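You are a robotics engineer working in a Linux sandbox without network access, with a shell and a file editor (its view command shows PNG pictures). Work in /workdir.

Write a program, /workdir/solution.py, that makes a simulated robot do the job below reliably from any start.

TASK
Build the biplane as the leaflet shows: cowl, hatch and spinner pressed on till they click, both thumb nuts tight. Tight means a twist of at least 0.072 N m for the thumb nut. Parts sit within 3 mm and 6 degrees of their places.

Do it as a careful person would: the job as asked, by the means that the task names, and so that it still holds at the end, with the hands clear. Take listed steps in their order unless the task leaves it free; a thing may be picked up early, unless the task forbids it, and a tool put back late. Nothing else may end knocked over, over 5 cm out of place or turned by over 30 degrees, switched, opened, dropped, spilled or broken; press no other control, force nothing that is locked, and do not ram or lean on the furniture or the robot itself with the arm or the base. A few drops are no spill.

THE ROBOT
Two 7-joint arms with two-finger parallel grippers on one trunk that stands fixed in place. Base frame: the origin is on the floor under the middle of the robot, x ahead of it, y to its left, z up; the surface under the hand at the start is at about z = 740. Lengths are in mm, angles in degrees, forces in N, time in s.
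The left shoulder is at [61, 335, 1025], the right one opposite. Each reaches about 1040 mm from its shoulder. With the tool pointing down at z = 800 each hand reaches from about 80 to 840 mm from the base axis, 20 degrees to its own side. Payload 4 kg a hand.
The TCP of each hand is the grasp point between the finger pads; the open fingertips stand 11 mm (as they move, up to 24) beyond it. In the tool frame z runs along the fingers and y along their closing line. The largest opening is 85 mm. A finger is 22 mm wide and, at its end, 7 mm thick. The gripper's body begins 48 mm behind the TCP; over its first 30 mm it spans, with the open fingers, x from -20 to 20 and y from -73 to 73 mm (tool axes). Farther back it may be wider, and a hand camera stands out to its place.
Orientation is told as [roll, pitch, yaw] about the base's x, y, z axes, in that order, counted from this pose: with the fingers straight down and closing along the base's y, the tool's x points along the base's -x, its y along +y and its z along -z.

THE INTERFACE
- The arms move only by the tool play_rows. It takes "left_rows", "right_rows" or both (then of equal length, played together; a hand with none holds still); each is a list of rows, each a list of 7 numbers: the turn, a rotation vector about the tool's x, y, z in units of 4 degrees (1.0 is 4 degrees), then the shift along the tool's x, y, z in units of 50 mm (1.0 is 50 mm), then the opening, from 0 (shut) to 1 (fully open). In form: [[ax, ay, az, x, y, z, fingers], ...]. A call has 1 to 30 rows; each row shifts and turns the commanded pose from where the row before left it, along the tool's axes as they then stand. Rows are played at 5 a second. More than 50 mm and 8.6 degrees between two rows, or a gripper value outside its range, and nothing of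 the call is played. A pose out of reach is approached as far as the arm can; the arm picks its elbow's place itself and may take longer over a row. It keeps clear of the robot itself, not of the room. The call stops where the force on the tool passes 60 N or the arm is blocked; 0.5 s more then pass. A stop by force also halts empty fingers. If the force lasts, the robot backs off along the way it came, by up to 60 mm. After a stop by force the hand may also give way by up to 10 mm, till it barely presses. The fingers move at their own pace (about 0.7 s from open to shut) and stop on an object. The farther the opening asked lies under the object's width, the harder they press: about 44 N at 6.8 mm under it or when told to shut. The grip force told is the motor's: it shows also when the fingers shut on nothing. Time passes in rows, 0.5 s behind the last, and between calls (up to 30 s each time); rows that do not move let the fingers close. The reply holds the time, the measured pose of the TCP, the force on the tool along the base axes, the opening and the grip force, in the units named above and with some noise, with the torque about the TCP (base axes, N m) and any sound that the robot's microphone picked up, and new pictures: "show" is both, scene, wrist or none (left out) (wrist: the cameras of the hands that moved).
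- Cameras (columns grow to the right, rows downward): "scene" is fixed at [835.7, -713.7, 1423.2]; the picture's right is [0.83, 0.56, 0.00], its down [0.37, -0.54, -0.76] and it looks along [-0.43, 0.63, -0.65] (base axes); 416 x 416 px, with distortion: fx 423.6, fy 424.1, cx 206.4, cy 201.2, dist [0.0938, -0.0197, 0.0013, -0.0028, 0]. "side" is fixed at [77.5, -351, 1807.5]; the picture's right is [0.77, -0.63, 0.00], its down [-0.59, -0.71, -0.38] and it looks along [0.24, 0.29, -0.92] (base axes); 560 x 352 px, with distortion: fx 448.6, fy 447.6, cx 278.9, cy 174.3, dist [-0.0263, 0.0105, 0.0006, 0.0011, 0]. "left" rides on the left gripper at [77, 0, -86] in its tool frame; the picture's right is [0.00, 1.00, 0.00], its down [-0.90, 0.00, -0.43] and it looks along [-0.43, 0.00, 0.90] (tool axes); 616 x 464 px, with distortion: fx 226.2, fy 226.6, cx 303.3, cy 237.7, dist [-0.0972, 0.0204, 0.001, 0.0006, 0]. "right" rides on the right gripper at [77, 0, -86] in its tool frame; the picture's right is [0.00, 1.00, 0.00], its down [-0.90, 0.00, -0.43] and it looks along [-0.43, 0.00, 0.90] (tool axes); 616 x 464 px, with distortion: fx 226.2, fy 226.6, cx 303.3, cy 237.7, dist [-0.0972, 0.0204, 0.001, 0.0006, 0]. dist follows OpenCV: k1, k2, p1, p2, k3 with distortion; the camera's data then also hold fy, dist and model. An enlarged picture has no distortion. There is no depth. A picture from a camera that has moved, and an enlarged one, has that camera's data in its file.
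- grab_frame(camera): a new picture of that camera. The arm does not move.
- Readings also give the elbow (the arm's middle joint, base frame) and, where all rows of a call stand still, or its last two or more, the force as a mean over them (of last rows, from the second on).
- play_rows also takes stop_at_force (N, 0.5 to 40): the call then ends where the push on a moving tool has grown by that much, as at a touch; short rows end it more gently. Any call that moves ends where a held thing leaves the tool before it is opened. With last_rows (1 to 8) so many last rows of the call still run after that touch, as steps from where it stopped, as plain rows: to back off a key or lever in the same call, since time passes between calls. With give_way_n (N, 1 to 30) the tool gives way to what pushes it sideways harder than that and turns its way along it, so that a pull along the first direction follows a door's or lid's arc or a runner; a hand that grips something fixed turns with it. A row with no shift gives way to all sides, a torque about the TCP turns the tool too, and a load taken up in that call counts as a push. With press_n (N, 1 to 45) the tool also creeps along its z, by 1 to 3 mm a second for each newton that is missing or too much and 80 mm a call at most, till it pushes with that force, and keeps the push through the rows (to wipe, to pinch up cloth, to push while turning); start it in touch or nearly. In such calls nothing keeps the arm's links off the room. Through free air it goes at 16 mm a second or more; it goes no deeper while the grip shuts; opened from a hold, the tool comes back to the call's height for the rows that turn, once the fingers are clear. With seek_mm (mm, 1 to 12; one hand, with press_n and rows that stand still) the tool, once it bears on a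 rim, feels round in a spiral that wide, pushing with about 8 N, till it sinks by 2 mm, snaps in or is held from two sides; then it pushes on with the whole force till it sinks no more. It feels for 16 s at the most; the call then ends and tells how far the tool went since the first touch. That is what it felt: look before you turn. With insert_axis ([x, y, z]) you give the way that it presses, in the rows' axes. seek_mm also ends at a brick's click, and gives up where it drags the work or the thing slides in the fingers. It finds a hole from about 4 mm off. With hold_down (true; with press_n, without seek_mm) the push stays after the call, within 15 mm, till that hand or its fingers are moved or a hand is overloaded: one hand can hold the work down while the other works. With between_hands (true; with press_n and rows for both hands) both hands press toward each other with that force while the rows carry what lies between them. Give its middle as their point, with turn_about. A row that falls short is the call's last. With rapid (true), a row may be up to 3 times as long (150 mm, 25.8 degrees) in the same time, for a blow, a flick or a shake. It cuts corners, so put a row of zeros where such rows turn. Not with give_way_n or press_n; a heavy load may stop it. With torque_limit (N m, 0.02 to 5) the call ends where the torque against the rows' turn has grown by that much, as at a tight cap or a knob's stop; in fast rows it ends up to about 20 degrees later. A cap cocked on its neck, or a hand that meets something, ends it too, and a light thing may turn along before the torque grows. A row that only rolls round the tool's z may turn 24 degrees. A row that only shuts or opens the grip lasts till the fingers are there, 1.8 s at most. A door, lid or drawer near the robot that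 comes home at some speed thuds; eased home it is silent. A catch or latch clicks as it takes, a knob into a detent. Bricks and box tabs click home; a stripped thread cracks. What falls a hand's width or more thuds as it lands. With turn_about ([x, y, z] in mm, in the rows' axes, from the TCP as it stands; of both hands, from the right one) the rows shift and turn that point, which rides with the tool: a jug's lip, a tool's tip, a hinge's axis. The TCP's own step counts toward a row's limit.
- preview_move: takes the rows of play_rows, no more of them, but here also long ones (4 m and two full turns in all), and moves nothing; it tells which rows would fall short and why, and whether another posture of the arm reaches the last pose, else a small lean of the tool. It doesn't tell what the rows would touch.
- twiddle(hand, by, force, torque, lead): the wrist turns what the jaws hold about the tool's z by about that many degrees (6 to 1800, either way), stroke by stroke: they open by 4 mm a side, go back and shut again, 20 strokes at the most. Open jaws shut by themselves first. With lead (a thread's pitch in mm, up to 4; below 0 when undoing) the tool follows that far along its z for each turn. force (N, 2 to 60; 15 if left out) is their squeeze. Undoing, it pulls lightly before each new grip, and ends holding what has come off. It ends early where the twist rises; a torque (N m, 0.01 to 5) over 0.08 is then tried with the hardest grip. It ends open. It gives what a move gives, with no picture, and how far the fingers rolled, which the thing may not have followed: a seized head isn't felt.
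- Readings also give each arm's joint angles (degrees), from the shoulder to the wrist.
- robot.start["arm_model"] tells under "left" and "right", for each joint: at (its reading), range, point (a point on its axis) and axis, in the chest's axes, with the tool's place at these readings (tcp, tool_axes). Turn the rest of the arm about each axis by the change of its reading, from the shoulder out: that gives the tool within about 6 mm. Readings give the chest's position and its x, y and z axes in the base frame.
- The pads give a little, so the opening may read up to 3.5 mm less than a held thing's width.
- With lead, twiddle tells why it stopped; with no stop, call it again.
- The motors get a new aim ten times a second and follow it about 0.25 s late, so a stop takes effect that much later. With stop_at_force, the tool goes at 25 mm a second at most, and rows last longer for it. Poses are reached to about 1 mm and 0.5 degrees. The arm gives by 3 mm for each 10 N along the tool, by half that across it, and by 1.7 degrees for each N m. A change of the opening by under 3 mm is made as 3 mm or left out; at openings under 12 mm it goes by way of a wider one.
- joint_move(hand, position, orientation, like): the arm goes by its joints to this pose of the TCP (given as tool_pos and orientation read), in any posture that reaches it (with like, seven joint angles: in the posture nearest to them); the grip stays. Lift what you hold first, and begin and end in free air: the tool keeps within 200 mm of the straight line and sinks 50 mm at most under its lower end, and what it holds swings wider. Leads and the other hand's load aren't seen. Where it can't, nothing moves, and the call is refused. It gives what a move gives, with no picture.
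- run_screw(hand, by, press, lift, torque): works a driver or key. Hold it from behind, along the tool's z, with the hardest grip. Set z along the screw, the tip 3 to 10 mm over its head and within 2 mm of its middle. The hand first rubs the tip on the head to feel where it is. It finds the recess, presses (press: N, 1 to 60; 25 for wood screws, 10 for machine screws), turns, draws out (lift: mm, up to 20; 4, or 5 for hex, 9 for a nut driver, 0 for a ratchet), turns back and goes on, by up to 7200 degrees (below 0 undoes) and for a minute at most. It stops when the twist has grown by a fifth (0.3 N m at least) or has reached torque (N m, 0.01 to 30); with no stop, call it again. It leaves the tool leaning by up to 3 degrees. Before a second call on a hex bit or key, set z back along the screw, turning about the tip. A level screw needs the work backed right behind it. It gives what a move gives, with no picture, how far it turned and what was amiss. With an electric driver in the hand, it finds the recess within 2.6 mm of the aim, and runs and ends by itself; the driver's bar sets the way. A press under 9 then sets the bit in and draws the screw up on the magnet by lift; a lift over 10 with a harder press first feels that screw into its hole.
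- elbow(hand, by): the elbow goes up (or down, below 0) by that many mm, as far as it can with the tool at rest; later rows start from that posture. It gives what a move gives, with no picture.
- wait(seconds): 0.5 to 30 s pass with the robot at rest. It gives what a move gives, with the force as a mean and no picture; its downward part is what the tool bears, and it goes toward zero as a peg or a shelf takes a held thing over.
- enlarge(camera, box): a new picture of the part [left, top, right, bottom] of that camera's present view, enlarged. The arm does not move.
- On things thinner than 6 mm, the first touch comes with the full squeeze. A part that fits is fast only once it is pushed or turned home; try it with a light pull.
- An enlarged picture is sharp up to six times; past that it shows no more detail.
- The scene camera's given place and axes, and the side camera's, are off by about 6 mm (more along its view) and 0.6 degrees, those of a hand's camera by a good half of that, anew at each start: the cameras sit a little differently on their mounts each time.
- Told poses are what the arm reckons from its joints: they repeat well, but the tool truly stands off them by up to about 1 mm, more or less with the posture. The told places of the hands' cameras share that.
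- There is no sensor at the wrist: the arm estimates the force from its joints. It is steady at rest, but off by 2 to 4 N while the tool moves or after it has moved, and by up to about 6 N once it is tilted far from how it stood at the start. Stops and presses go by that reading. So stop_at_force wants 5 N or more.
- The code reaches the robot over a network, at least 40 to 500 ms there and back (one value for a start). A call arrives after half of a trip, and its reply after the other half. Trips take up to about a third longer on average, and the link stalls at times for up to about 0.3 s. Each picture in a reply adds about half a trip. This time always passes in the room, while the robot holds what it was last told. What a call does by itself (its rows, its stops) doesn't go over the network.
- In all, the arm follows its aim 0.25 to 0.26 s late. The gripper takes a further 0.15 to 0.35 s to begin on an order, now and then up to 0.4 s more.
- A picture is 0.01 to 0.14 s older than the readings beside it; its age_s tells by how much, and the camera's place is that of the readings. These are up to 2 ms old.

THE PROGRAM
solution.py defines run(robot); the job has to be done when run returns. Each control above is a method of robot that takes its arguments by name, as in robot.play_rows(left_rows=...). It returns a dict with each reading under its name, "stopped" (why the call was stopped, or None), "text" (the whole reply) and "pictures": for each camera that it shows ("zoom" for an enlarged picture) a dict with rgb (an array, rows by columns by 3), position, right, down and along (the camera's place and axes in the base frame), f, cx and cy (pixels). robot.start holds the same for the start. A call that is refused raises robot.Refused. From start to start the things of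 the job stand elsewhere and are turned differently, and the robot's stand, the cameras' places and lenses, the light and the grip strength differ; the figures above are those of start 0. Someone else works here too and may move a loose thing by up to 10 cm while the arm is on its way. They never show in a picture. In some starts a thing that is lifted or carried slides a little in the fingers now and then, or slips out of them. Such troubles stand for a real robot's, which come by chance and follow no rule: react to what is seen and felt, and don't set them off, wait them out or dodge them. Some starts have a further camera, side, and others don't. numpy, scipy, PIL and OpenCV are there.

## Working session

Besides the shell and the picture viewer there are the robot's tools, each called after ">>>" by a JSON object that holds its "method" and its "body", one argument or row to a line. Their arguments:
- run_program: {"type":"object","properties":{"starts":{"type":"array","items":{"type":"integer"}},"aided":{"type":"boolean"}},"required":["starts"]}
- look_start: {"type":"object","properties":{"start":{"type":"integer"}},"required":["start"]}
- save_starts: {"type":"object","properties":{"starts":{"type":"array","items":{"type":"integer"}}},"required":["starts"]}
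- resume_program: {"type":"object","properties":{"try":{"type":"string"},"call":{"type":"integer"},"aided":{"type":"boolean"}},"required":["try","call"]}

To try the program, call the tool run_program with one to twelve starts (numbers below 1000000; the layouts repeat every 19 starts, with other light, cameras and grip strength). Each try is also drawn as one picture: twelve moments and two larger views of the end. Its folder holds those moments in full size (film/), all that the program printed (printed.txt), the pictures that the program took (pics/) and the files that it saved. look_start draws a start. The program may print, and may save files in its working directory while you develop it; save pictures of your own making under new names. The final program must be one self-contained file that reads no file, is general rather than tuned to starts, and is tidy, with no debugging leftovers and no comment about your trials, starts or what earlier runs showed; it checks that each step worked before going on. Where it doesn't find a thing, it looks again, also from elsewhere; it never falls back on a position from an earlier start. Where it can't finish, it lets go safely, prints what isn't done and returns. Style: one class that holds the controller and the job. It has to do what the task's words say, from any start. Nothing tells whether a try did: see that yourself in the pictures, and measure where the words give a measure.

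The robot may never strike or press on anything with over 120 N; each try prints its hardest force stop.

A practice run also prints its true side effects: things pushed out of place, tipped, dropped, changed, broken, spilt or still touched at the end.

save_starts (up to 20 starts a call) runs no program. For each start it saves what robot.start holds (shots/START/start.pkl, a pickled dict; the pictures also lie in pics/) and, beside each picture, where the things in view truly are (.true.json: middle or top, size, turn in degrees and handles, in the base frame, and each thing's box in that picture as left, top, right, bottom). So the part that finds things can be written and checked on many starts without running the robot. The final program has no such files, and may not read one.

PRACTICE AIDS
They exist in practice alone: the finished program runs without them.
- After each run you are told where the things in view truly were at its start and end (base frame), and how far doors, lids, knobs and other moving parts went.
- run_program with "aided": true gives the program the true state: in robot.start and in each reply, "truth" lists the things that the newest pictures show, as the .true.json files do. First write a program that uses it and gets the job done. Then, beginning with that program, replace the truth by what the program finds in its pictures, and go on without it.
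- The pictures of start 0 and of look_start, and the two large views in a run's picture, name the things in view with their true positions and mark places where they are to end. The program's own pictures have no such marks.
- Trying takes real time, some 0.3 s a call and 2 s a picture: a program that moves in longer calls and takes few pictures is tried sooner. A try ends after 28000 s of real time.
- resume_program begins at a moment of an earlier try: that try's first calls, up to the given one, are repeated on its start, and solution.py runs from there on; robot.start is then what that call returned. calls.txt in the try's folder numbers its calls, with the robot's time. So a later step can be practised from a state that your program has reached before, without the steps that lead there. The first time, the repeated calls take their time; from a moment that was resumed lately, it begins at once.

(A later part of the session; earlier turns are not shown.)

```bash
cd /workdir && cat src/c_vision.py src/d_search.py
```

```text
    # ------------------------------------------------------------------------------- seeing

    @staticmethod
    def camera_pose(picture):
        left, _, right = np.linalg.svd(np.c_[picture["right"], picture["down"], picture["along"]])
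        pose = frame(*picture["position"])
        pose[:3, :3] = left @ right
        return pose

    def view(self, hand, picture):
        lens = (picture["f"], picture.get("fy", picture["f"]), picture["cx"], picture["cy"],
                np.array(picture.get("dist", np.zeros(5)), float))
        rgb = cv2.GaussianBlur(picture["rgb"].astype(np.float32), (0, 0), 0.7)
        camera = self.camera_pose(picture)
        hands = [(hand_shape(round(self.width(each))), self.tool(each)) for each in HANDS]
        hands += [(PARTS[name].shape, self.tool(each) @ pose) for each, (name, pose, _) in self.held.items()]
        return View(hand, rgb, camera, lens, camera @ inv(self.told_mount[hand]), self.width(hand), hands)

    def planned_view(self, hand, tool):
        """What a picture from this pose of the tool would be like, but for what it shows."""
        return self.view(hand, self.wide[hand])._replace(camera=tool @ self.told_mount[hand], tool=tool)

    def eye(self, view):
        return view.camera @ self.mount_error[view.hand]

    def project(self, view, points):
        fx, fy, cx, cy, (k1, k2, p1, p2, k3) = view.lens
        local = apply(inv(self.eye(view)), points)
        x, y = (local[..., i] / np.maximum(local[..., 2], 1) for i in (0, 1))
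        r2 = np.minimum(x * x + y * y, 4)
        gain = 1 + r2 * (k1 + r2 * (k2 + r2 * k3))
        return np.stack([fx * (x * gain + 2 * p1 * x * y + p2 * (r2 + 2 * x * x)) + cx,
                         fy * (y * gain + 2 * p2 * x * y + p1 * (r2 + 2 * y * y)) + cy], axis=-1)

    def look(self, hand, points=None, margin=10.0):
        """A picture from a hand's camera, enlarged to hold these points with a margin round them."""
        if points is not None:
            planned = self.planned_view(hand, self.tool(hand))
            around = np.asarray(points)[:, None] + box(*(-margin, margin) * 3)
            size = np.array(planned.rgb.shape[1::-1])
            pixels = np.clip(self.project(planned, around.reshape(-1, 3)), 0, size)
            per_mm = planned.lens[0] / norm(points - planned.camera[:3, 3], axis=1).min()
            share = max((np.ptp(pixels, axis=0) / size).max(), 1 / 6, per_mm / 3.5)     # the models are no finer
            if share < 0.8:
                corner = (pixels.min(axis=0) + pixels.max(axis=0) - size * share) / 2
                corner = np.clip(corner, 0, size * (1 - share))
                limits = [int(v) for v in np.r_[corner, corner + size * share]]
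                return self.view(hand, self.robot.enlarge(camera=hand, box=limits)["pictures"]["zoom"])
        return self.view(hand, self.robot.grab_frame(camera=hand)["pictures"][hand])

    def viewpoint(self, hand, target, distance, yaw, tilt=0.0, inward=8.0):
        """The tool's pose from which its camera sees target, inward degrees off the fingers' direction."""
        pose = frame(yaw=yaw, pitch=-tilt) @ DOWN
        sight = apply(frame(pitch=-inward), (0, 0, distance))
        pose[:3, 3] = target - apply(pose, self.told_mount[hand][:3, 3] + sight)
        return pose

    def scene(self, without=None):
        """The (shape, pose) of everything that is known to stand on the table, but for one part."""
        things = [(FUSELAGE, self.plane), (STANDS, self.board), (EASEL, self.board)]
        return things + [(PARTS[name].shape, pose) for name, pose in self.poses.items() if name != without]

    def in_the_way(self, view, what):
        """What may hide a part or the fuselage in a picture."""
        return [thing for thing in self.scene() + view.hands if thing[0] is not shape_of(what)]

    def edge_points(self, view, body, pose, others, spacing):
        """Points on the edges of a shape that the picture should show, and the edges' directions."""
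        edges = [body.edges]
        for cloud in body.rounds:
            pixels = self.project(view, apply(pose, cloud)).astype(np.float32)
            edges.append(line(cloud[cv2.convexHull(pixels, returnPoints=False)[:, 0]], True))
        edges = np.concatenate(edges)
        ends = self.project(view, apply(pose, edges))
        lengths = np.minimum(norm(ends[:, 1] - ends[:, 0], axis=1), 900)
        reach = np.cumsum(lengths)
        along = np.arange(spacing / 2, reach[-1], spacing)
        which = np.searchsorted(reach, along)
        directions = edges[which, 1] - edges[which, 0]
        points = edges[which, 1] - directions * ((reach[which] - along) / lengths[which])[:, None]
        world, eye = apply(pose, points), self.eye(view)
        pixels = self.project(view, world)
        keep = ((pixels > 4) & (pixels < np.array(view.rgb.shape[1::-1]) - 5)).all(axis=1)
        keep &= (world - eye[:3, 3]) @ eye[:3, 2] > 20
        keep[keep] = ~hidden(world[keep], eye[:3, 3], [(body, pose)] + others)
        return points[keep], (directions / norm(directions, axis=1)[:, None])[keep]

    def edge_profiles(self, view, points, directions, pose, pivot, reach):
        """Across each edge point: the picture's contrast at every half pixel up to reach, and how many
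        pixels the point moves that way for each of the six steps of the pose about the pivot."""
        world = apply(pose, points)
        pixels = self.project(view, world)
        slopes = np.stack([self.project(view, world + 0.01 * axis) - pixels for axis in np.eye(3)], axis=2) / 0.01
        along = np.einsum("nij,nj->ni", slopes, directions @ pose[:3, :3].T)
        along /= norm(along, axis=1)[:, None] + 1e-9
        across = along[:, ::-1] * (1, -1)
        per_mm = np.einsum("ni,nij->nj", across, slopes)
        per_radian = np.cross(world - pivot[:3, 3], per_mm)
        jacobian = np.c_[per_mm @ pivot[:3, :3], np.radians(per_radian @ pivot[:3, :3])]
        offsets = np.arange(-2 * reach - 2, 2 * reach + 3) / 2
        colours = 0
        for aside in (-1.5, 0, 1.5):
            grid = ((pixels + aside * along)[:, None] + across[:, None] * offsets[:, None]).astype(np.float32)
            colours += cv2.remap(view.rgb, grid, None, cv2.INTER_CUBIC, borderMode=cv2.BORDER_REPLICATE) / 3
        colours = 255 * (np.maximum(colours, 0) / 255) ** 0.7
        return norm(colours[:, 4:] - colours[:, :-4], axis=2), jacobian

    @staticmethod
    def best_step(contrast, jacobian, spread):
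        """The step, likely within spread, that lays most edge points on contrast."""
        random = np.random.default_rng(0)
        contrast = np.sqrt(np.minimum(contrast, 50))
        middle, width = contrast.shape[1] // 2, norm(jacobian * spread, axis=1).mean()
        steps = np.r_[np.zeros((1, 6)), random.normal(size=(1500, 6)) * spread]
        for share in (0.3, 0.2, 0.13, 0.08, 0.05, 0.03):
            smooth = gaussian_filter1d(contrast, np.clip(share * width, 1, 6), axis=1)
            columns = np.clip(np.rint(2 * steps @ jacobian.T).astype(int) + middle, 0, 2 * middle)
            merit = smooth[np.arange(len(smooth)), columns].mean(axis=1)
            merit -= 0.03 * ((steps / spread) ** 2).sum(axis=1)
            best = steps[np.argsort(-merit)[:24]]
            steps = np.r_[best, np.repeat(best, 25, axis=0) + random.normal(size=(600, 6)) * spread * share]
        return best[0]

    @staticmethod
    def nearest_edges(contrast):
        """For each profile the place of the contrast peak near its middle, in pixels, and its height."""
        reach = contrast.shape[1] // 2
        peaks = (contrast[:, 1:-1] >= contrast[:, 2:]) & (contrast[:, 1:-1] > contrast[:, :-2])
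        merit = np.sqrt(contrast[:, 1:-1]) * peaks * np.exp(-(np.arange(1 - reach, reach) / reach) ** 2)
        column = merit.argmax(axis=1) + 1
        a, b, c = (contrast[np.arange(len(column)), column + i] for i in (-1, 0, 1))
        offset = column - reach + np.clip((a - c) / 2 / np.minimum(a - 2 * b + c, -1e-6), -0.5, 0.5)
        return offset / 2, b * peaks.any(axis=1)

    def fit(self, views, what, guess, spread, pivot=None):
        """The pose of a part or of the "fuselage".  spread says how far off the guess may be:
        in mm along and degrees about the axes of the pivot, which is the guess itself if None."""
        body = shape_of(what)
        pivot = guess if pivot is None else pivot
        spread = np.array(spread, float)
        others = [self.in_the_way(view, what) for view in views]
        step, pose = np.zeros(6), guess

        def sample(spacing):
            found = [(view, *self.edge_points(view, body, pose, things, spacing))
                     for view, things in zip(views, others)]
            return [entry for entry in found if len(entry[1])]

        def measure(samples, reach):
            centre = pivot @ frame(*step[:3])
            results = [self.edge_profiles(*entry, pose, centre, reach) for entry in samples]
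            return [np.concatenate(column) for column in zip(*results)]

        for stage, reach in enumerate((None, 4, 3, 2, 2, 2)):
            if stage in (0, 1, 3):
                samples = sample(4 if stage else 8)
                if sum(len(entry[1]) for entry in samples) < 15:
                    return Fit(guess)
            if reach is None:
                reach = int(np.clip(3 * norm(measure(samples, 1)[1] * spread, axis=1).max(), 6, 80))
                step = self.best_step(*measure(samples, reach), spread)
            else:
                contrast, jacobian = measure(samples, reach)
                offset, height = self.nearest_edges(contrast)
                weight = np.clip((height - 4) / 25, 0, 1) / (1 + (3 * offset / reach) ** 2) ** 2
                per_mm = norm(jacobian[:, :3], axis=1)      # neighbouring points share the model's errors
                weight *= np.minimum(0.4 / per_mm, 1) / (0.1 + (0.15 * per_mm) ** 2)
                information = jacobian.T @ (jacobian * weight[:, None]) + np.diag(spread ** -2.0)
                step = step + np.linalg.solve(information, jacobian.T @ (weight * offset) - step / spread ** 2)
            pose = pivot @ from_step(step) @ inv(pivot) @ guess
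        shown = (np.abs(offset) < 1.2) & (height > 7)
        return Fit(pose, shown.mean(), np.sum(2 * shown - 1), np.sqrt(np.diag(inv(information))[:2].max()))

    def silhouettes(self, view, things, margin):
        """A mask of the pixels that the (shape, pose) things cover, with a margin in mm."""
        mask, eye = np.zeros(view.rgb.shape[:2], np.uint8), self.eye(view)
        for cloud in [apply(pose, cloud) for body, pose in things for cloud in body.bodies]:
            depth = (cloud - eye[:3, 3]) @ eye[:3, 2]
            if depth.min() > 5:
                hull = cv2.convexHull(self.project(view, cloud).astype(np.int32))
                cv2.fillConvexPoly(mask, hull, 1)
                cv2.polylines(mask, [hull], True, 1, int(2 + 2 * margin * view.lens[0] / depth.mean()))
        return mask

    def plan_view(self, view, pose, xs, ys):
        """The picture as it falls on the x-y plane of a pose, and where it shows that plane."""
        grid = np.stack([*np.meshgrid(xs, ys, indexing="ij"), np.zeros((len(xs), len(ys)))], axis=-1)
        world, eye = apply(pose, grid), self.eye(view)
        pixels = self.project(view, world).astype(np.float32)
        seen = ((pixels > 1) & (pixels < np.array(view.rgb.shape[1::-1]) - 2)).all(axis=-1)
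        seen &= (world - eye[:3, 3]) @ eye[:3, 2] > 0.5 * norm(world - eye[:3, 3], axis=-1)
        seen &= cv2.remap(self.silhouettes(view, view.hands, 4), pixels, None, cv2.INTER_NEAREST) == 0
        return cv2.remap(view.rgb, pixels, None, cv2.INTER_LINEAR), seen

    # ------------------------------------------------------------- finding the board and cameras

    def match_board(self, views, height):
        """The board's rough pose, from the pattern of its yellow wings, and how well that matches."""
        cell, span = 5.0, np.arange(-500, 500.1, 5.0)
        xs, ys = np.arange(-200, 1300, cell), np.arange(-1000, 1000, cell)
        votes = np.zeros((len(xs), len(ys)), np.float32)
        for view in views:
            rgb, seen = self.plan_view(view, frame(z=height + 18), xs, ys)
            red, green, blue = np.moveaxis(rgb + 6, -1, 0)
            votes += seen * np.where((green > 1.9 * blue) & (red > green) & (red < 1.7 * green), 1, -1)
        wings = [apply(part.stand, part.shape.corners)[:, :2] for name, part in PARTS.items()
                 if "wing" in name or name == "tailplane"]

        def match(yaw):
            pattern = np.zeros((len(span), len(span)), np.uint8)
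            for corners in wings:
                cells = (corners @ frame(yaw=yaw)[:2, :2].T - span[0]) / cell
                cv2.fillConvexPoly(pattern, cv2.convexHull(np.rint(cells[:, ::-1]).astype(np.int32)), 1)
            border = cv2.dilate(pattern, np.ones((7, 7), np.uint8)) - pattern
            merit = cv2.matchTemplate(np.sign(votes), pattern - border.astype(np.float32), cv2.TM_CCORR)
            i, j = np.unravel_index(merit.argmax(), merit.shape)
            return merit[i, j] / (pattern + border).sum(), yaw, xs[i] - span[0], ys[j] - span[0]

        rough = max(match(yaw) for yaw in range(-180, 180, 4))[1]
        merit, yaw, x, y = max(match(yaw) for yaw in rough + np.arange(-3, 3.1, 0.5))
        return frame(x, y, height, yaw), merit

    def find_board(self):
        height = MAT_HEIGHT
        views = [self.view(hand, self.wide[hand]) for hand in HANDS]
        for x in (None, 520, 380, 650):
            if x is not None:
                for hand, side in HANDS.items():
                    self.travel(hand, frame(x, side * 220, height + 380) @ DOWN)
                views = [self.look(hand) for hand in HANDS]
            self.board, merit = self.match_board(views, height)
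            self.plane = self.board
            if merit > 0.45:
                self.poses = {name: self.board @ part.stand for name, part in PARTS.items()
                              if part.stand is not None}
                return True
        return False

    def calibrate(self, hand):
        """Finds how the camera really sits on the hand, and the board's pose, from several views of
        the fuselage."""
        side = HANDS[hand]
        self.park(self.other(hand))
        sightings = []
        for yaw, tilt in ((30, 0), (120, 0), (210, 0), (120, 28), (30, 28), (90, -12), (180, 20)):
            if len(sightings) == 5:
                break
            target = apply(self.board, (30, 0, 70))
            yaw = self.bearing(hand, self.board) + side * (yaw + 20)
            if not self.travel(hand, self.viewpoint(hand, target, 260, yaw, tilt)):
                continue
            self.wait()
            view = self.look(hand, apply(self.board, box(-66, 150, -30, 30, 60, 112)), 5)
            fit = self.fit([view], "fuselage", self.board, (5, 5, 5, 0.6, 0.6, 1.2))
            if fit.score > 0.6:
                sightings.append((view.camera, inv(self.eye(view)) @ fit.pose))
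                self.solve_mount(hand, sightings)
        return len(sightings) >= 3

    def solve_mount(self, hand, sightings):
        def level(x):
            return frame(*x[6:])

        def misfit(x):
            errors = [to_step(inv(level(x)) @ camera @ from_step(x[:6]) @ seen) / (0.3, 0.3, 0.3, 0.1, 0.1, 0.1)
                      for camera, seen in sightings]
            return np.r_[np.ravel(errors), x[:6] / (4, 4, 4, 0.5, 0.5, 0.5), (x[8] - MAT_HEIGHT) / 0.4]

        start = np.r_[to_step(self.mount_error[hand]), self.board[:3, 3], heading(self.board)]
        solution = least_squares(misfit, start, loss="soft_l1", f_scale=2).x
        self.mount_error[hand] = from_step(solution[:6])
        change = level(solution) @ inv(self.board)
        self.poses = {name: change @ pose for name, pose in self.poses.items()}
        self.board = self.plane = level(solution)


    # ------------------------------------------------------------------- finding parts that lie loose

    def ground(self, point):
        """The height of the mat or the table under a point."""
        return self.board[2, 3] + (0 if beyond_mat(apply(inv(self.board), point)) < 0 else TABLE_Z)

    def nearer_hands(self, point, name=None):
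        """The hands, the one on a point's side first; for a part that goes far to one side, the one on that."""
        seat = middle_at(name, PARTS[name].seat)[1] if name else 0
        side = seat if abs(seat) > 50 else point[1] - self.board[1, 3] / 2
        return sorted(HANDS, key=lambda hand: -HANDS[hand] * side)

    def rays(self, view, pixels):
        """The directions of pixels in their camera's frame, one unit deep."""
        fx, fy, cx, cy, distortion = view.lens
        matrix = np.array([[fx, 0, cx], [0, fy, cy], [0, 0, 1]])
        flat = cv2.undistortPoints(np.array(pixels, float).reshape(-1, 1, 2), matrix, distortion)[:, 0]
        return np.c_[flat, np.ones(len(flat))]

    def tints(self, view):
        """For each pixel the nearest of the TINTS, or "bare" for the table and the board with its lettering
        and its wooden rim.  The mat and the table are the measure of the light."""
        logs = np.log(cv2.GaussianBlur(view.rgb, (0, 0), 0.6) + 4)
        colours, size = logs[..., ::2] - logs[..., 1:2], logs.shape[1::-1]
        rows, columns = np.mgrid[2:size[1]:4, 2:size[0]:4]
        eye = inv(self.board) @ self.eye(view)
        rays = self.rays(view, np.dstack([columns, rows])).reshape(*rows.shape, 3) @ eye[:3, :3].T
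        on_mat, on_table = (cv2.resize(eye[:3, 3] + rays * (z - eye[2, 3]) / np.minimum(rays[..., 2:], -0.1), size)
                            for z in (0, TABLE_Z))
        outside = beyond_mat(on_mat)
        free = (outside < 25) & (self.silhouettes(view, self.scene() + view.hands, 2) == 0)
        free |= not free.any()
        cast = np.median((colours - np.where(outside[..., None] < 0, TINTS["mat"], TINTS["table"]))[free], axis=0)
        tints = np.array(list(TINTS))[norm(colours[:, :, None] - cast - list(TINTS.values()), axis=3).argmin(axis=2)]
        pale = logs[..., 1] > np.median(logs[free, 1]) - 0.15
        lettering = (np.abs(on_mat[..., :2] - (-134, 318)) < (12, 84)).all(axis=2) & pale
        rim = (outside > -3) & (beyond_mat(on_table) < 3)
        return np.where((tints == "mat") & (outside < 14) | (tints == "table") & (outside > -8)
                        | (tints == "wood") & (rim | lettering) | (tints == "grey") & lettering, "bare", tints)

    def blobs(self, view, name, per_mm):
        """The outlines of the patches on the table that have a part's colours and are not accounted for,
        and a mask of what could not be told from that part."""
        tints = self.tints(view)
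        top = (tints == "bare") & (self.silhouettes(view, view.hands, 4) == 0)
        top = cv2.morphologyEx(top.astype(np.uint8), cv2.MORPH_OPEN, np.ones((9, 9), np.uint8))
        if top.any():
            cv2.fillConvexPoly(top, cv2.convexHull(cv2.findNonZero(top)), 1)
        mask, unclear = np.zeros_like(top), 1 - top
        for tint in PARTS[name].shape.tints.split("|")[0].split():
            known = self.silhouettes(view, [thing for thing in self.scene() + view.hands
                                            if thing[0] is not EASEL and tint in thing[0].tints.split()], 1.5)
            mask |= (tints == tint) & top & (1 - known)
            unclear |= known
        for operation, size in ((cv2.MORPH_OPEN, max(3, int(2.2 * per_mm))), (cv2.MORPH_CLOSE, int(2 + per_mm))):
            mask = cv2.morphologyEx(mask, operation, cv2.getStructuringElement(cv2.MORPH_ELLIPSE, (size | 1,) * 2))
        outlines = cv2.findContours(mask, cv2.RETR_LIST, cv2.CHAIN_APPROX_NONE)[0]
        return [outline[:, 0] for outline in outlines if cv2.contourArea(outline, True) < 0], unclear

    def candidates(self, view, name):
        """The places that a picture from high above suggests for a part, the likeliest first."""
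        eye, found = self.eye(view), []
        for outline in self.blobs(view, name, 0.6)[0]:
            rays = self.rays(view, outline) @ eye[:3, :3].T
            points = eye[:3, 3] + rays * (self.board[2, 3] + 8 - eye[2, 3]) / np.minimum(rays[:, 2:], -0.1)
            (x, y), radius = cv2.minEnclosingCircle(points[:, :2].astype(np.float32))
            spot = np.array([x, y, self.board[2, 3] + 8])
            place = apply(inv(self.board), spot)
            outside = max(beyond_mat(place), 0)
            size = 2 * radius / size_of(name)
            if 0.4 < size < 1.6 and outside < 120:
                found.append((abs(np.log(size)) + outside / 60, spot))
        return [spot for _, spot in sorted(found, key=lambda entry: entry[0])]

    def outline_planes(self, view, name, spot):
        """Planes through the camera that touch the part seen at a spot: outward normals and offsets."""
        eye = self.eye(view)
        per_mm = view.lens[0] / norm(spot - eye[:3, 3])
        outlines, unclear = self.blobs(view, name, per_mm)
        centre, size = self.project(view, spot), size_of(name) * per_mm
        outlines = [outline for outline in outlines if 0.3 * size < np.ptp(outline, axis=0).max() < 1.5 * size
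                    and norm(outline.mean(axis=0) - centre) < size / 2 + 15 * per_mm]
        if not outlines:
            return np.zeros((0, 4))
        outline = max(outlines, key=lambda o: cv2.contourArea(o) ** 0.5 - norm(o.mean(axis=0) - centre) / 2)
        unclear |= self.silhouettes(view, view.hands, 1.5)
        unclear[[0, -1]] = unclear[:, [0, -1]] = 1
        unclear = cv2.dilate(unclear, np.ones((7, 7), np.uint8))
        ways = ring((0, 0, 0), 1, count=20)[:, :2]
        extents = self.rays(view, outline)[:, :2] @ ways.T
        normals = np.c_[ways, -extents.max(axis=0)] @ eye[:3, :3].T
        normals /= norm(normals, axis=1)[:, None]
        columns, rows = outline[extents.argmax(axis=0)].T
        return np.c_[normals, normals @ eye[:3, 3]][unclear[rows, columns] == 0]

    def guesses(self, name, planes, turns, level, count):
        """The few poses, with one of these turns each, that best fill the outline planes."""
        planes = np.r_[planes, [(0, 0, -0.3, -0.3 * level)]]
        corners = PARTS[name].shape.corners
        corners = corners[ConvexHull(corners).vertices]
        slack = planes[:, 3] - (planes[:, :3] @ turns @ corners.T).max(axis=2)
        places = np.linalg.lstsq(planes[:, :3], slack.T, rcond=None)[0].T
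        poses = []
        for i in np.argsort(np.abs(places @ planes[:, :3].T - slack).mean(axis=1))[:300]:
            pose = frame(*places[i])
            pose[:3, :3] = turns[i]
            if len(poses) < count and all(turn_between(name, pose, known) > 20 for known in poses):
                poses.append(pose)
        return poses

    def homes(self, name):
        """The poses of a part on its stand, where the propeller can turn, and on the plane."""
        part = PARTS[name]
        rolls = () if part.stand is None else range(-45, 46, 9) if name == "propeller" else (0,)
        return [self.board @ part.stand @ frame(roll=roll) for roll in rolls] + [self.plane @ part.seat]

    def homes_at(self, name, spot):
        return [pose for pose in self.homes(name) if norm(spot - middle_at(name, pose)) < 25]

    def recognise(self, views, name, spot):
        """The best fit of a part near a spot: in one of its homes, at rest on the mat or the table, or leaning."""
        def judge(pose, *spreads):
            """The fit to all pictures, scored in each by itself: they may disagree by a millimetre."""
            middle = frame(*middle_at(name, pose))
            for spread in spreads:
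                pose = self.fit(views, name, pose, spread, middle).pose
            apart = [self.fit([view], name, pose, (0.6, 0.6, 0.3, 0.3, 0.3, 0.6), middle) for view in views]
            return Fit(pose, np.mean([fit.score for fit in apart]), np.mean([fit.support for fit in apart]))

        def best():
            return max(fits, key=lambda fit: fit.support, default=Fit(None))

        fits = [judge(pose, (6, 6, 1, 2, 1, 4), (2, 2, 1, 2, 1, 2)) for pose in self.homes_at(name, spot)]
        planes = np.concatenate([self.outline_planes(view, name, spot) for view in views])
        if len(planes) < 8:
            return best()
        level = self.ground(spot)
        for posture in postures(name):
            turns = np.array([(frame(yaw=yaw) @ posture)[:3, :3] for yaw in range(0, 360, 6)])
            for guess in self.guesses(name, planes, turns, level, 4):
                guess[2, 3] = self.ground(middle_at(name, guess)) + posture[2, 3]
                fits.append(judge(guess, (2.5, 2.5, 0.5, 0.6, 0.6, 6)))
        turns = Rotation.random(12000, 0).as_matrix()
        for some, count in ((turns[turns[:, 2, 2] > 0.7], 10), (turns[:5000], 20)):
            for guess in self.guesses(name, planes, some, level, count) if best().score < 0.75 else ():
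                fit = judge(guess, (3, 3, 3, 8, 8, 8), (1.5, 1.5, 1.5, 4, 4, 4))
                if min(corner[2] - self.ground(corner) for corner in self.corners(name, fit.pose)) > -2.5:
                    fits.append(fit._replace(score=fit.score - 0.05, support=fit.support * 0.8))
        return best()

    def look_round(self, spot, size):
        """Pictures of a spot from one side after another."""
        used = []
        for hand, turn in product(self.nearer_hands(spot), (0, 90, 180, 45, 135, -45, 225, -90)):
            yaw = self.bearing(hand, frame(*spot)) + HANDS[hand] * (turn + 20)
            tool = self.viewpoint(hand, spot, max(305, 1.2 * size), yaw, 0, 26)
            blind = hidden(spot[None] + (0, 0, 4), self.planned_view(hand, tool).camera[:3, 3], self.scene()[:2])
            if (all(abs(wrap(yaw - each)) > 60 for each in used) and not blind[0]
                    and clearance(apply(tool, hand_points(FULL_OPENING)), self.scene()) >= 20):
                self.park(self.other(hand))
                self.opening[hand] = FULL_OPENING
                if self.travel(hand, tool):
                    self.wait()
                    used.append(yaw)
                    yield self.look(hand, [spot], 0.4 * size + 16)

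    def examine(self, name, spot):
        """Looks at a spot from two sides, and takes note of the part if it is there."""
        views = []
        for view in islice(self.look_round(spot, size_of(name)), 2):
            views.append(view)
            if not (len(self.outline_planes(views[0], name, spot)) or self.homes_at(name, spot)):
                return False
        fit = self.recognise(views, name, spot) if views else Fit(None)
        if fit.score >= GOOD_FIT + 0.05:
            self.poses[name] = settled(name, fit.pose)
        return name in self.poses

    def lose(self, name):
        self.lost[name] = middle_at(name, self.poses.pop(name))

    def missing(self):
        return [name for name in PARTS if name not in self.poses]

    def search(self, wanted):
        """Unless a part's place is known: looks where it was, and over the board, till those of all parts are."""
        for name in self.missing():
            if name in self.lost:
                self.examine(name, self.lost.pop(name))
        if wanted in self.poses:
            return True
        tried = []
        lookouts = (30, 210, 0), (20, 230, 180), (30, 60, 60), (30, 330, 270)
        for (x, y, yaw), hand in product(lookouts, ("right", "left")):
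            if not self.missing():
                break
            side = HANDS[hand]
            self.park(self.other(hand))
            self.opening[hand] = FULL_OPENING
            if not self.travel(hand, self.viewpoint(hand, apply(self.board, (x, side * y, 0)), 400, side * yaw)):
                continue
            self.wait()
            view = self.look(hand)
            for name in self.missing():
                for spot in self.candidates(view, name)[:3]:
                    if sum(name == each and norm(spot - place) < 15 for each, place in tried) < 2:
                        if self.examine(name, spot):
                            break
                        tried.append((name, spot))
        spots = {tuple(middle_at(wanted, pose).round()) for pose in self.homes(wanted)}
        return wanted in self.poses or any(self.examine(wanted, np.array(spot)) for spot in spots)
```

```bash
cd /workdir && sed -n 1,290p src/e_handle.py
```

```text
    # ---------------------------------------------------------------------------- taking a part

    def corners(self, name, pose):
        return apply(pose, PARTS[name].shape.corners)

    def room(self, name, tool, width, margin):
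        """By how much the fingers can open round a part of this width; 0 if the hand does not fit."""
        things = self.scene(name) + [(GROUND, self.board)]
        if name == "spinner":
            things.append((PROPELLER_DISC, self.plane @ PARTS["propeller"].seat))

        def fits(opening):
            return clearance(apply(tool, hand_points(min(round(opening), FULL_OPENING))), things, 3) >= margin

        return next((gap for gap in (16, 10, 6) if fits(width + gap)), 0) if fits(width) else 0

    def plans(self, name, lying, seat=None, beside=None):
        """The ways to take a part as it lies and to bring it to its seat, best first, one from each side.
        Either may be None: that end is then in the air, where there may be another hand's grip beside it."""
        part, grips = PARTS[name], grips_of(name)
        tools, costs = np.array([grip.tool for grip in grips]), np.array([grip.cost for grip in grips])
        facing = (part.holds[0].pose @ DOWN)[:3, 0]     # the side on which the hand's camera had best be
        if is_nut(name) and lying is not None:          # so that the other camera sees it between the fingers
            facing = (0, HANDS[self.nearer_hands(lying[:3, 3])[0]], 0)
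        options = []
        for pose, target in product(*([None] if each is None else [each @ turn for turn in part.alike]
                                      for each in (lying, seat))):
            cost = costs.copy()
            for end, most in ((pose, 62), (target, 1 if is_nut(name) else 31 if part.click else 62)):
                if end is not None:
                    lean = angle_between((end @ tools)[:, :3, 2], DOWNWARD)
                    cost += np.where(lean < most, 0.4 * lean, np.inf)
            if target is not None:
                cost += 10 * (1 - (target @ tools)[:, :3, 0] @ seat[:3, :3] @ facing)
            if beside is not None:
                cost += 0.5 * angle_between(tools[:, :3, 2], beside.tool[:3, 2])
            options += [(cost[i], grips[i], pose, target) for i in np.flatnonzero(cost < np.inf)]
        options.sort(key=lambda option: option[0])
        rooms, offered = {}, []

        def room(end, grip, margin):
            if end is None:
                return 16
            key = ((end @ grip.tool).round(1) + 0).tobytes(), margin
            if key not in rooms:
                rooms[key] = self.room(name, end @ grip.tool, grip.width, margin)
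            return rooms[key]

        for margin, least in ((2.0, 10), (0.9, 6)):
            for _, grip, pose, target in options:
                turns = np.concatenate([(end @ grip.tool)[:3, :3] for end in (pose, target) if end is not None])
                if any(np.abs(turns - each).max() < 0.1 for each in offered):
                    continue
                gap = room(target, grip, 0.9) and room(pose, grip, margin)
                if gap >= least and (beside is None or hands_apart(grip, beside)):
                    offered.append(turns)
                    yield Plan(grip, pose, target, gap)

    def choose(self, name, plans, hands=None):
        """The first plan that an arm can follow, with that hand and its route; None if there is none."""
        hands = hands or self.nearer_hands(self.poses[name][:3, 3], name)
        while batch := list(islice(plans, 8)):
            for hand, plan in product(hands, batch):
                self.park(self.other(hand))
                grasp = plan.pose @ plan.grip.tool
                later = None if plan.target is None else plan.target @ plan.grip.tool
                legs = self.route(hand, grasp @ frame(z=-45), [grasp], later)
                if legs:
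                    return hand, plan, legs
        return None

    def close_on(self, hand, name, pose, grip):
        """Goes in from just behind a part and grips it."""
        grasp = pose @ grip.tool
        self.move(hand, grasp @ frame(z=-35))
        if not self.move(hand, grasp, 4, stop_at_force=8):
            for each in [each for each in self.poses if each not in self.mounted and PARTS[each].stand is None]:
                self.lose(each)
            raise RuntimeError(f"the fingers met something on their way to the {name}")
        self.set_fingers(hand, 0)
        self.require(max(1.5, grip.width - 4) < self.width(hand) < grip.width + 4, f"the fingers missed the {name}")
        x, _, z = (inv(self.tool(hand)) @ grasp)[:3, 3]
        self.held[hand] = Load(name, frame(x, 0, z) @ inv(grip.tool), self.width(hand))

    def grasp(self, hand, name, plan, legs):
        """Grips a part by a plan, after a last look at it from close by."""
        self.opening[hand] = min(plan.grip.width + plan.gap, FULL_OPENING)
        self.require(self.follow(hand, legs), "the arm did not get to the part")
        self.rest(hand)
        view, middle = self.look(hand, self.corners(name, plan.pose)), frame(*middle_at(name, plan.pose))
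        fit = self.fit([view], name, plan.pose, (2.5, 2.5, 0.3, 0.2, 0.2, 3), middle)
        if fit.score < 0.75:
            leaning = self.fit([view], name, plan.pose, (2.5, 2.5, 0.8, 4, 4, 4), middle)
            fit = leaning if leaning.score > fit.score + 0.12 else fit
        self.lose(name)
        self.require(fit.score >= GOOD_FIT, f"the {name} is not where it was")
        self.close_on(hand, name, fit.pose, plan.grip)
        del self.lost[name]

    def way_out(self, hand):
        """The shift that takes a gripped part off its peg or seat, or from under what hangs over it."""
        name, held, width = self.held[hand]
        part, pose = PARTS[name], self.aim[hand] @ held
        places = [self.plane @ part.seat] + ([self.board @ part.stand] if part.way == AFT else [])
        if any(norm((pose - place)[:3, 3]) < part.depth + 3 for place in places):
            return self.plane[:3, :3] @ part.way * -max(18, part.depth + 4)
        points = np.r_[apply(pose, surface_points(part.shape)), apply(self.aim[hand], hand_points(round(width)))]
        others = np.concatenate([apply(place, surface_points(body)) for body, place in self.scene()])

        def covered(shift):
            return any(hidden(others, (0, 0, -1e6), [(part.shape, shifted(pose, shift + play))]).any()
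                       for play in ring((0, 0, 0), 2, count=6))

        def free(shift):
            return min(clearance(points + shift * (share, share, 1), self.scene(), 10) for share in (0.3, 0.6, 1))

        for distance in (15, 30, 45, 70) if covered(np.zeros(3)) else ():
            shifts = [shift for shift in ring((0, 0, 3), distance, count=12) if not covered(shift) and free(shift) > 0]
            if shifts:
                return max(shifts, key=free)
        return np.zeros(3)

    def pick(self, hand, name, plan, legs):
        self.grasp(hand, name, plan, legs)
        start, shift = self.aim[hand], self.way_out(hand)
        for goal in (raised(start, shift[2]), shifted(start, shift), raised(shifted(start, shift), 24)):
            if not np.allclose(goal, self.aim[hand]):
                self.move(hand, goal, 3.5)

    # ------------------------------------------------------------------ bettering how a part lies

    def finished_plane(self):
        """The (shape, pose) of the parts as they will sit on the plane."""
        return [(part.shape, self.plane @ part.seat) for part in PARTS.values()]

    def free_spots(self, hand):
        """Three places on the mat, handy for this hand, with much room round them now and later."""
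        things, home = self.scene() + self.finished_plane(), (430, HANDS[hand] * 150, self.board[2, 3])
        spots = [apply(self.board, (x, y, 0)) for x in range(-100, 161, 20) for y in range(-340, 341, 20)]
        spots.sort(key=lambda spot: 0.1 * norm(spot - home)
                   - clearance([spot + (0, 0, z) for z in (5, 30, 116)], things, 80))
        chosen = []
        for spot in spots:
            if len(chosen) < 3 and all(norm(spot - each) > 70 for each in chosen):
                chosen.append(spot)
        return chosen

    def resting_places(self, hand):
        """The poses in which a hand's load can be laid down, best first.  A wing goes back on its rests."""
        name, held, width = self.held[hand]
        part, places = PARTS[name], []
        if name.endswith(("wing", "tailplane")) and angle_between(inv(held)[2, :3], DOWNWARD) < 50:
            places.append((-1, self.board @ part.stand))
        for (rank, spot), (cost, pose) in product(enumerate(self.free_spots(hand)), ways_down(name, held, width)):
            places += [(cost + 8 * rank + abs(spin) / 30, frame(*spot, heading(self.aim[hand] @ DOWN) + spin) @ pose)
                       for spin in range(-150, 181, 30)]
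        for cost, place in sorted(places, key=lambda entry: entry[0]):
            if self.room(name, place @ inv(held), width, 0) and (
                    cost < 0 or clearance(apply(place, surface_points(part.shape)), self.scene()) > 8):
                yield place

    def lay_down(self, hand):
        """Lowers what the hand holds onto a free place, or else where it is, and lets go."""
        name, held, _ = self.held[hand]
        self.park(self.other(hand))
        for place in islice(self.resting_places(hand), 80):
            goal = place @ inv(held)
            legs = self.route(hand, raised(goal, 25), [goal])
            if legs:
                self.require(self.follow(hand, legs), "the arm did not get to a free place")
                break
        else:
            goal = raised(self.aim[hand], self.board[2, 3] - self.aim[hand][2, 3])
        self.rest(hand)
        self.push(hand, raised(goal, -4))
        self.release(hand)
        self.lose(name)
        self.withdraw(hand)

    def shift(self, name):
        """Lays a part down in a better posture or on a better place; False if no hand can get at it."""
        def cost(plan):
            down = min(cost for cost, _ in ways_down(name, inv(plan.grip.tool), plan.grip.width))
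            return down + plan.grip.cost / 2 - plan.gap

        choice = self.choose(name, iter(sorted(self.plans(name, self.poses[name]), key=cost)))
        if choice:
            hand, plan, legs = choice
            self.pick(hand, name, plan, legs)
            self.lay_down(hand)
        return choice is not None

    def sweeps(self, name):
        """The ways to push a part into the open with the shut fingers, best first: the tool's pose behind
        it, and the push."""
        points, middle = apply(self.poses[name], surface_points(PARTS[name].shape)), middle_at(name, self.poses[name])
        things, fingers = self.scene(name) + [(GROUND, self.board)], hand_points(0)
        level, top, sweeps = self.ground(middle), points[:, 2].max(), []
        for yaw in range(0, 360, 20):
            way = frame(yaw=yaw)[:3, 0]
            if min(clearance(points + way * far, things) for far in range(8, 41, 8)) < -0.5:
                continue
            merit = clearance(points + way * 40, self.scene(name), 40) - max(beyond_mat(
                apply(inv(self.board), middle + way * 40)), -30)
            for turn, lean in product(range(0, 360, 90), (0, 30, -30)):
                tool = frame(yaw=yaw + turn, pitch=-lean) @ DOWN
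                cloud = apply(tool, fingers)
                tips = cloud[cloud[:, 2] < cloud[:, 2].min() + 3]
                for height in np.arange(level + 1, max(top - 2, level + 1.1), 4):
                    place = np.r_[middle[:2] - tips.mean(axis=0)[:2], height - tips[:, 2].min()]
                    low = (cloud + place)[cloud[:, 2] + place[2] < top + 2]
                    place -= way * ((low @ way).max() - (points @ way).min() + 3)
                    if all(clearance(cloud + place + way * far, things, 3) > 1.5 for far in range(0, 46, 9)):
                        sweeps.append((merit - abs(lean) / 3 - (height - level), shifted(tool, place), way * 45))
                        break
        return [sweep[1:] for sweep in sorted(sweeps, key=lambda sweep: -sweep[0])]

    def nudge(self, name):
        """Pushes a part that no grip fits round into the open; False if that cannot be done either."""
        for hand, (start, push) in product(self.nearer_hands(self.poses[name][:3, 3]), self.sweeps(name)[:40]):
            self.park(self.other(hand))
            self.opening[hand] = 0.0
            if self.travel(hand, start @ frame(z=-35), [start, shifted(start, push)]):
                self.poses[name] = shifted(self.poses[name], push)
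                self.lose(name)
                if self.move(hand, start, 4, stop_at_force=8):
                    self.move(hand, shifted(start, push), 3, stop_at_force=8)
                self.withdraw(hand)
                return True
        return False

    def meetings(self, giver, plan):
        """The poses in the air in which a hand can hold out its load for the other to take it by a plan."""
        name, held, _ = self.held[giver]
        first, last = inv(held), plan.grip.tool
        turn = np.eye(4)
        turn[:3, :3] = Rotation.align_vectors([(0, -HANDS[giver], 0), DOWNWARD], [
            (first - last)[:3, 2], (first + last)[:3, 2] - first[:3, 0] / 20], [100, 1])[0].as_matrix()
        for pitch, y in product((0, 40, -40, 90, -90), (-170, 170, 0)):
            place = frame(440, self.board[1, 3] + y, self.board[2, 3] + 120 + size_of(name) / 2, pitch=pitch)
            pose = place @ turn @ frame(*-middle_of(name))
            points = [apply(pose @ tool, hand_points(FULL_OPENING)) for tool in (first, last)]
            if clearance(np.concatenate([*points, apply(pose, surface_points(PARTS[name].shape))]), self.scene()) > 20:
                yield pose

    def hand_over(self, giver, plan):
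        """Passes a part to the other hand, which takes it by a plan's grip."""
        taker, (name, held, width) = self.other(giver), self.held[giver]
        for pose in self.meetings(giver, plan):
            grasp = pose @ plan.grip.tool
            legs = self.route(taker, grasp @ frame(z=-130), [grasp], plan.target @ plan.grip.tool)
            if legs and self.travel(giver, pose @ inv(held), [pose @ inv(held) @ frame(z=-130)]):
                break
        else:
            raise RuntimeError(f"the hands cannot meet to turn the {name} over")
        self.opening[taker] = plan.grip.width + 16
        self.require(self.follow(taker, legs + [(grasp @ frame(z=-55), None)]), "the hands did not meet")
        self.rest(taker)
        pose = self.tool(giver) @ held
        self.measure_load(giver, [self.look(hand, self.corners(name, pose)) for hand in (giver, taker)], True)
        held = self.held[giver].pose
        self.require(hands_apart(plan.grip, Grip(inv(held), width, 0), 0), f"the {name} lies askew in the fingers")
        self.close_on(taker, name, self.tool(giver) @ held, plan.grip)
        del self.held[giver]
        self.set_fingers(giver, width + 12)
        self.withdraw(giver)
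        self.move(giver, self.aim[giver] @ frame(z=-85))
        self.park(giver)

    def turn_over(self, name):
        """Takes up a flat part that lies the wrong way up with one hand, and takes it over with the other.
        Gives that hand and its plan; None if it cannot be done."""
        givers = self.nearer_hands(self.poses[name][:3, 3], name)[::-1]
        for plan in islice(self.plans(name, None, self.plane @ PARTS[name].seat), 4):
            choice = self.choose(name, self.plans(name, self.poses[name], beside=plan.grip), givers)
            if choice:
                self.pick(choice[0], name, *choice[1:])
                self.hand_over(choice[0], plan)
                return self.other(choice[0]), plan
        return None

    # --------------------------------------------------------------------------- putting a part on

    def push(self, hand, goal):
        """Creeps to goal; False if it touched something on the way."""
        distance = norm(goal[:3, 3] - self.aim[hand][:3, 3])
        return self.move(hand, goal, max(1.0, distance / 29), stop_at_force=TOUCH)

    def wiggle(self, hand, way, radius):
```

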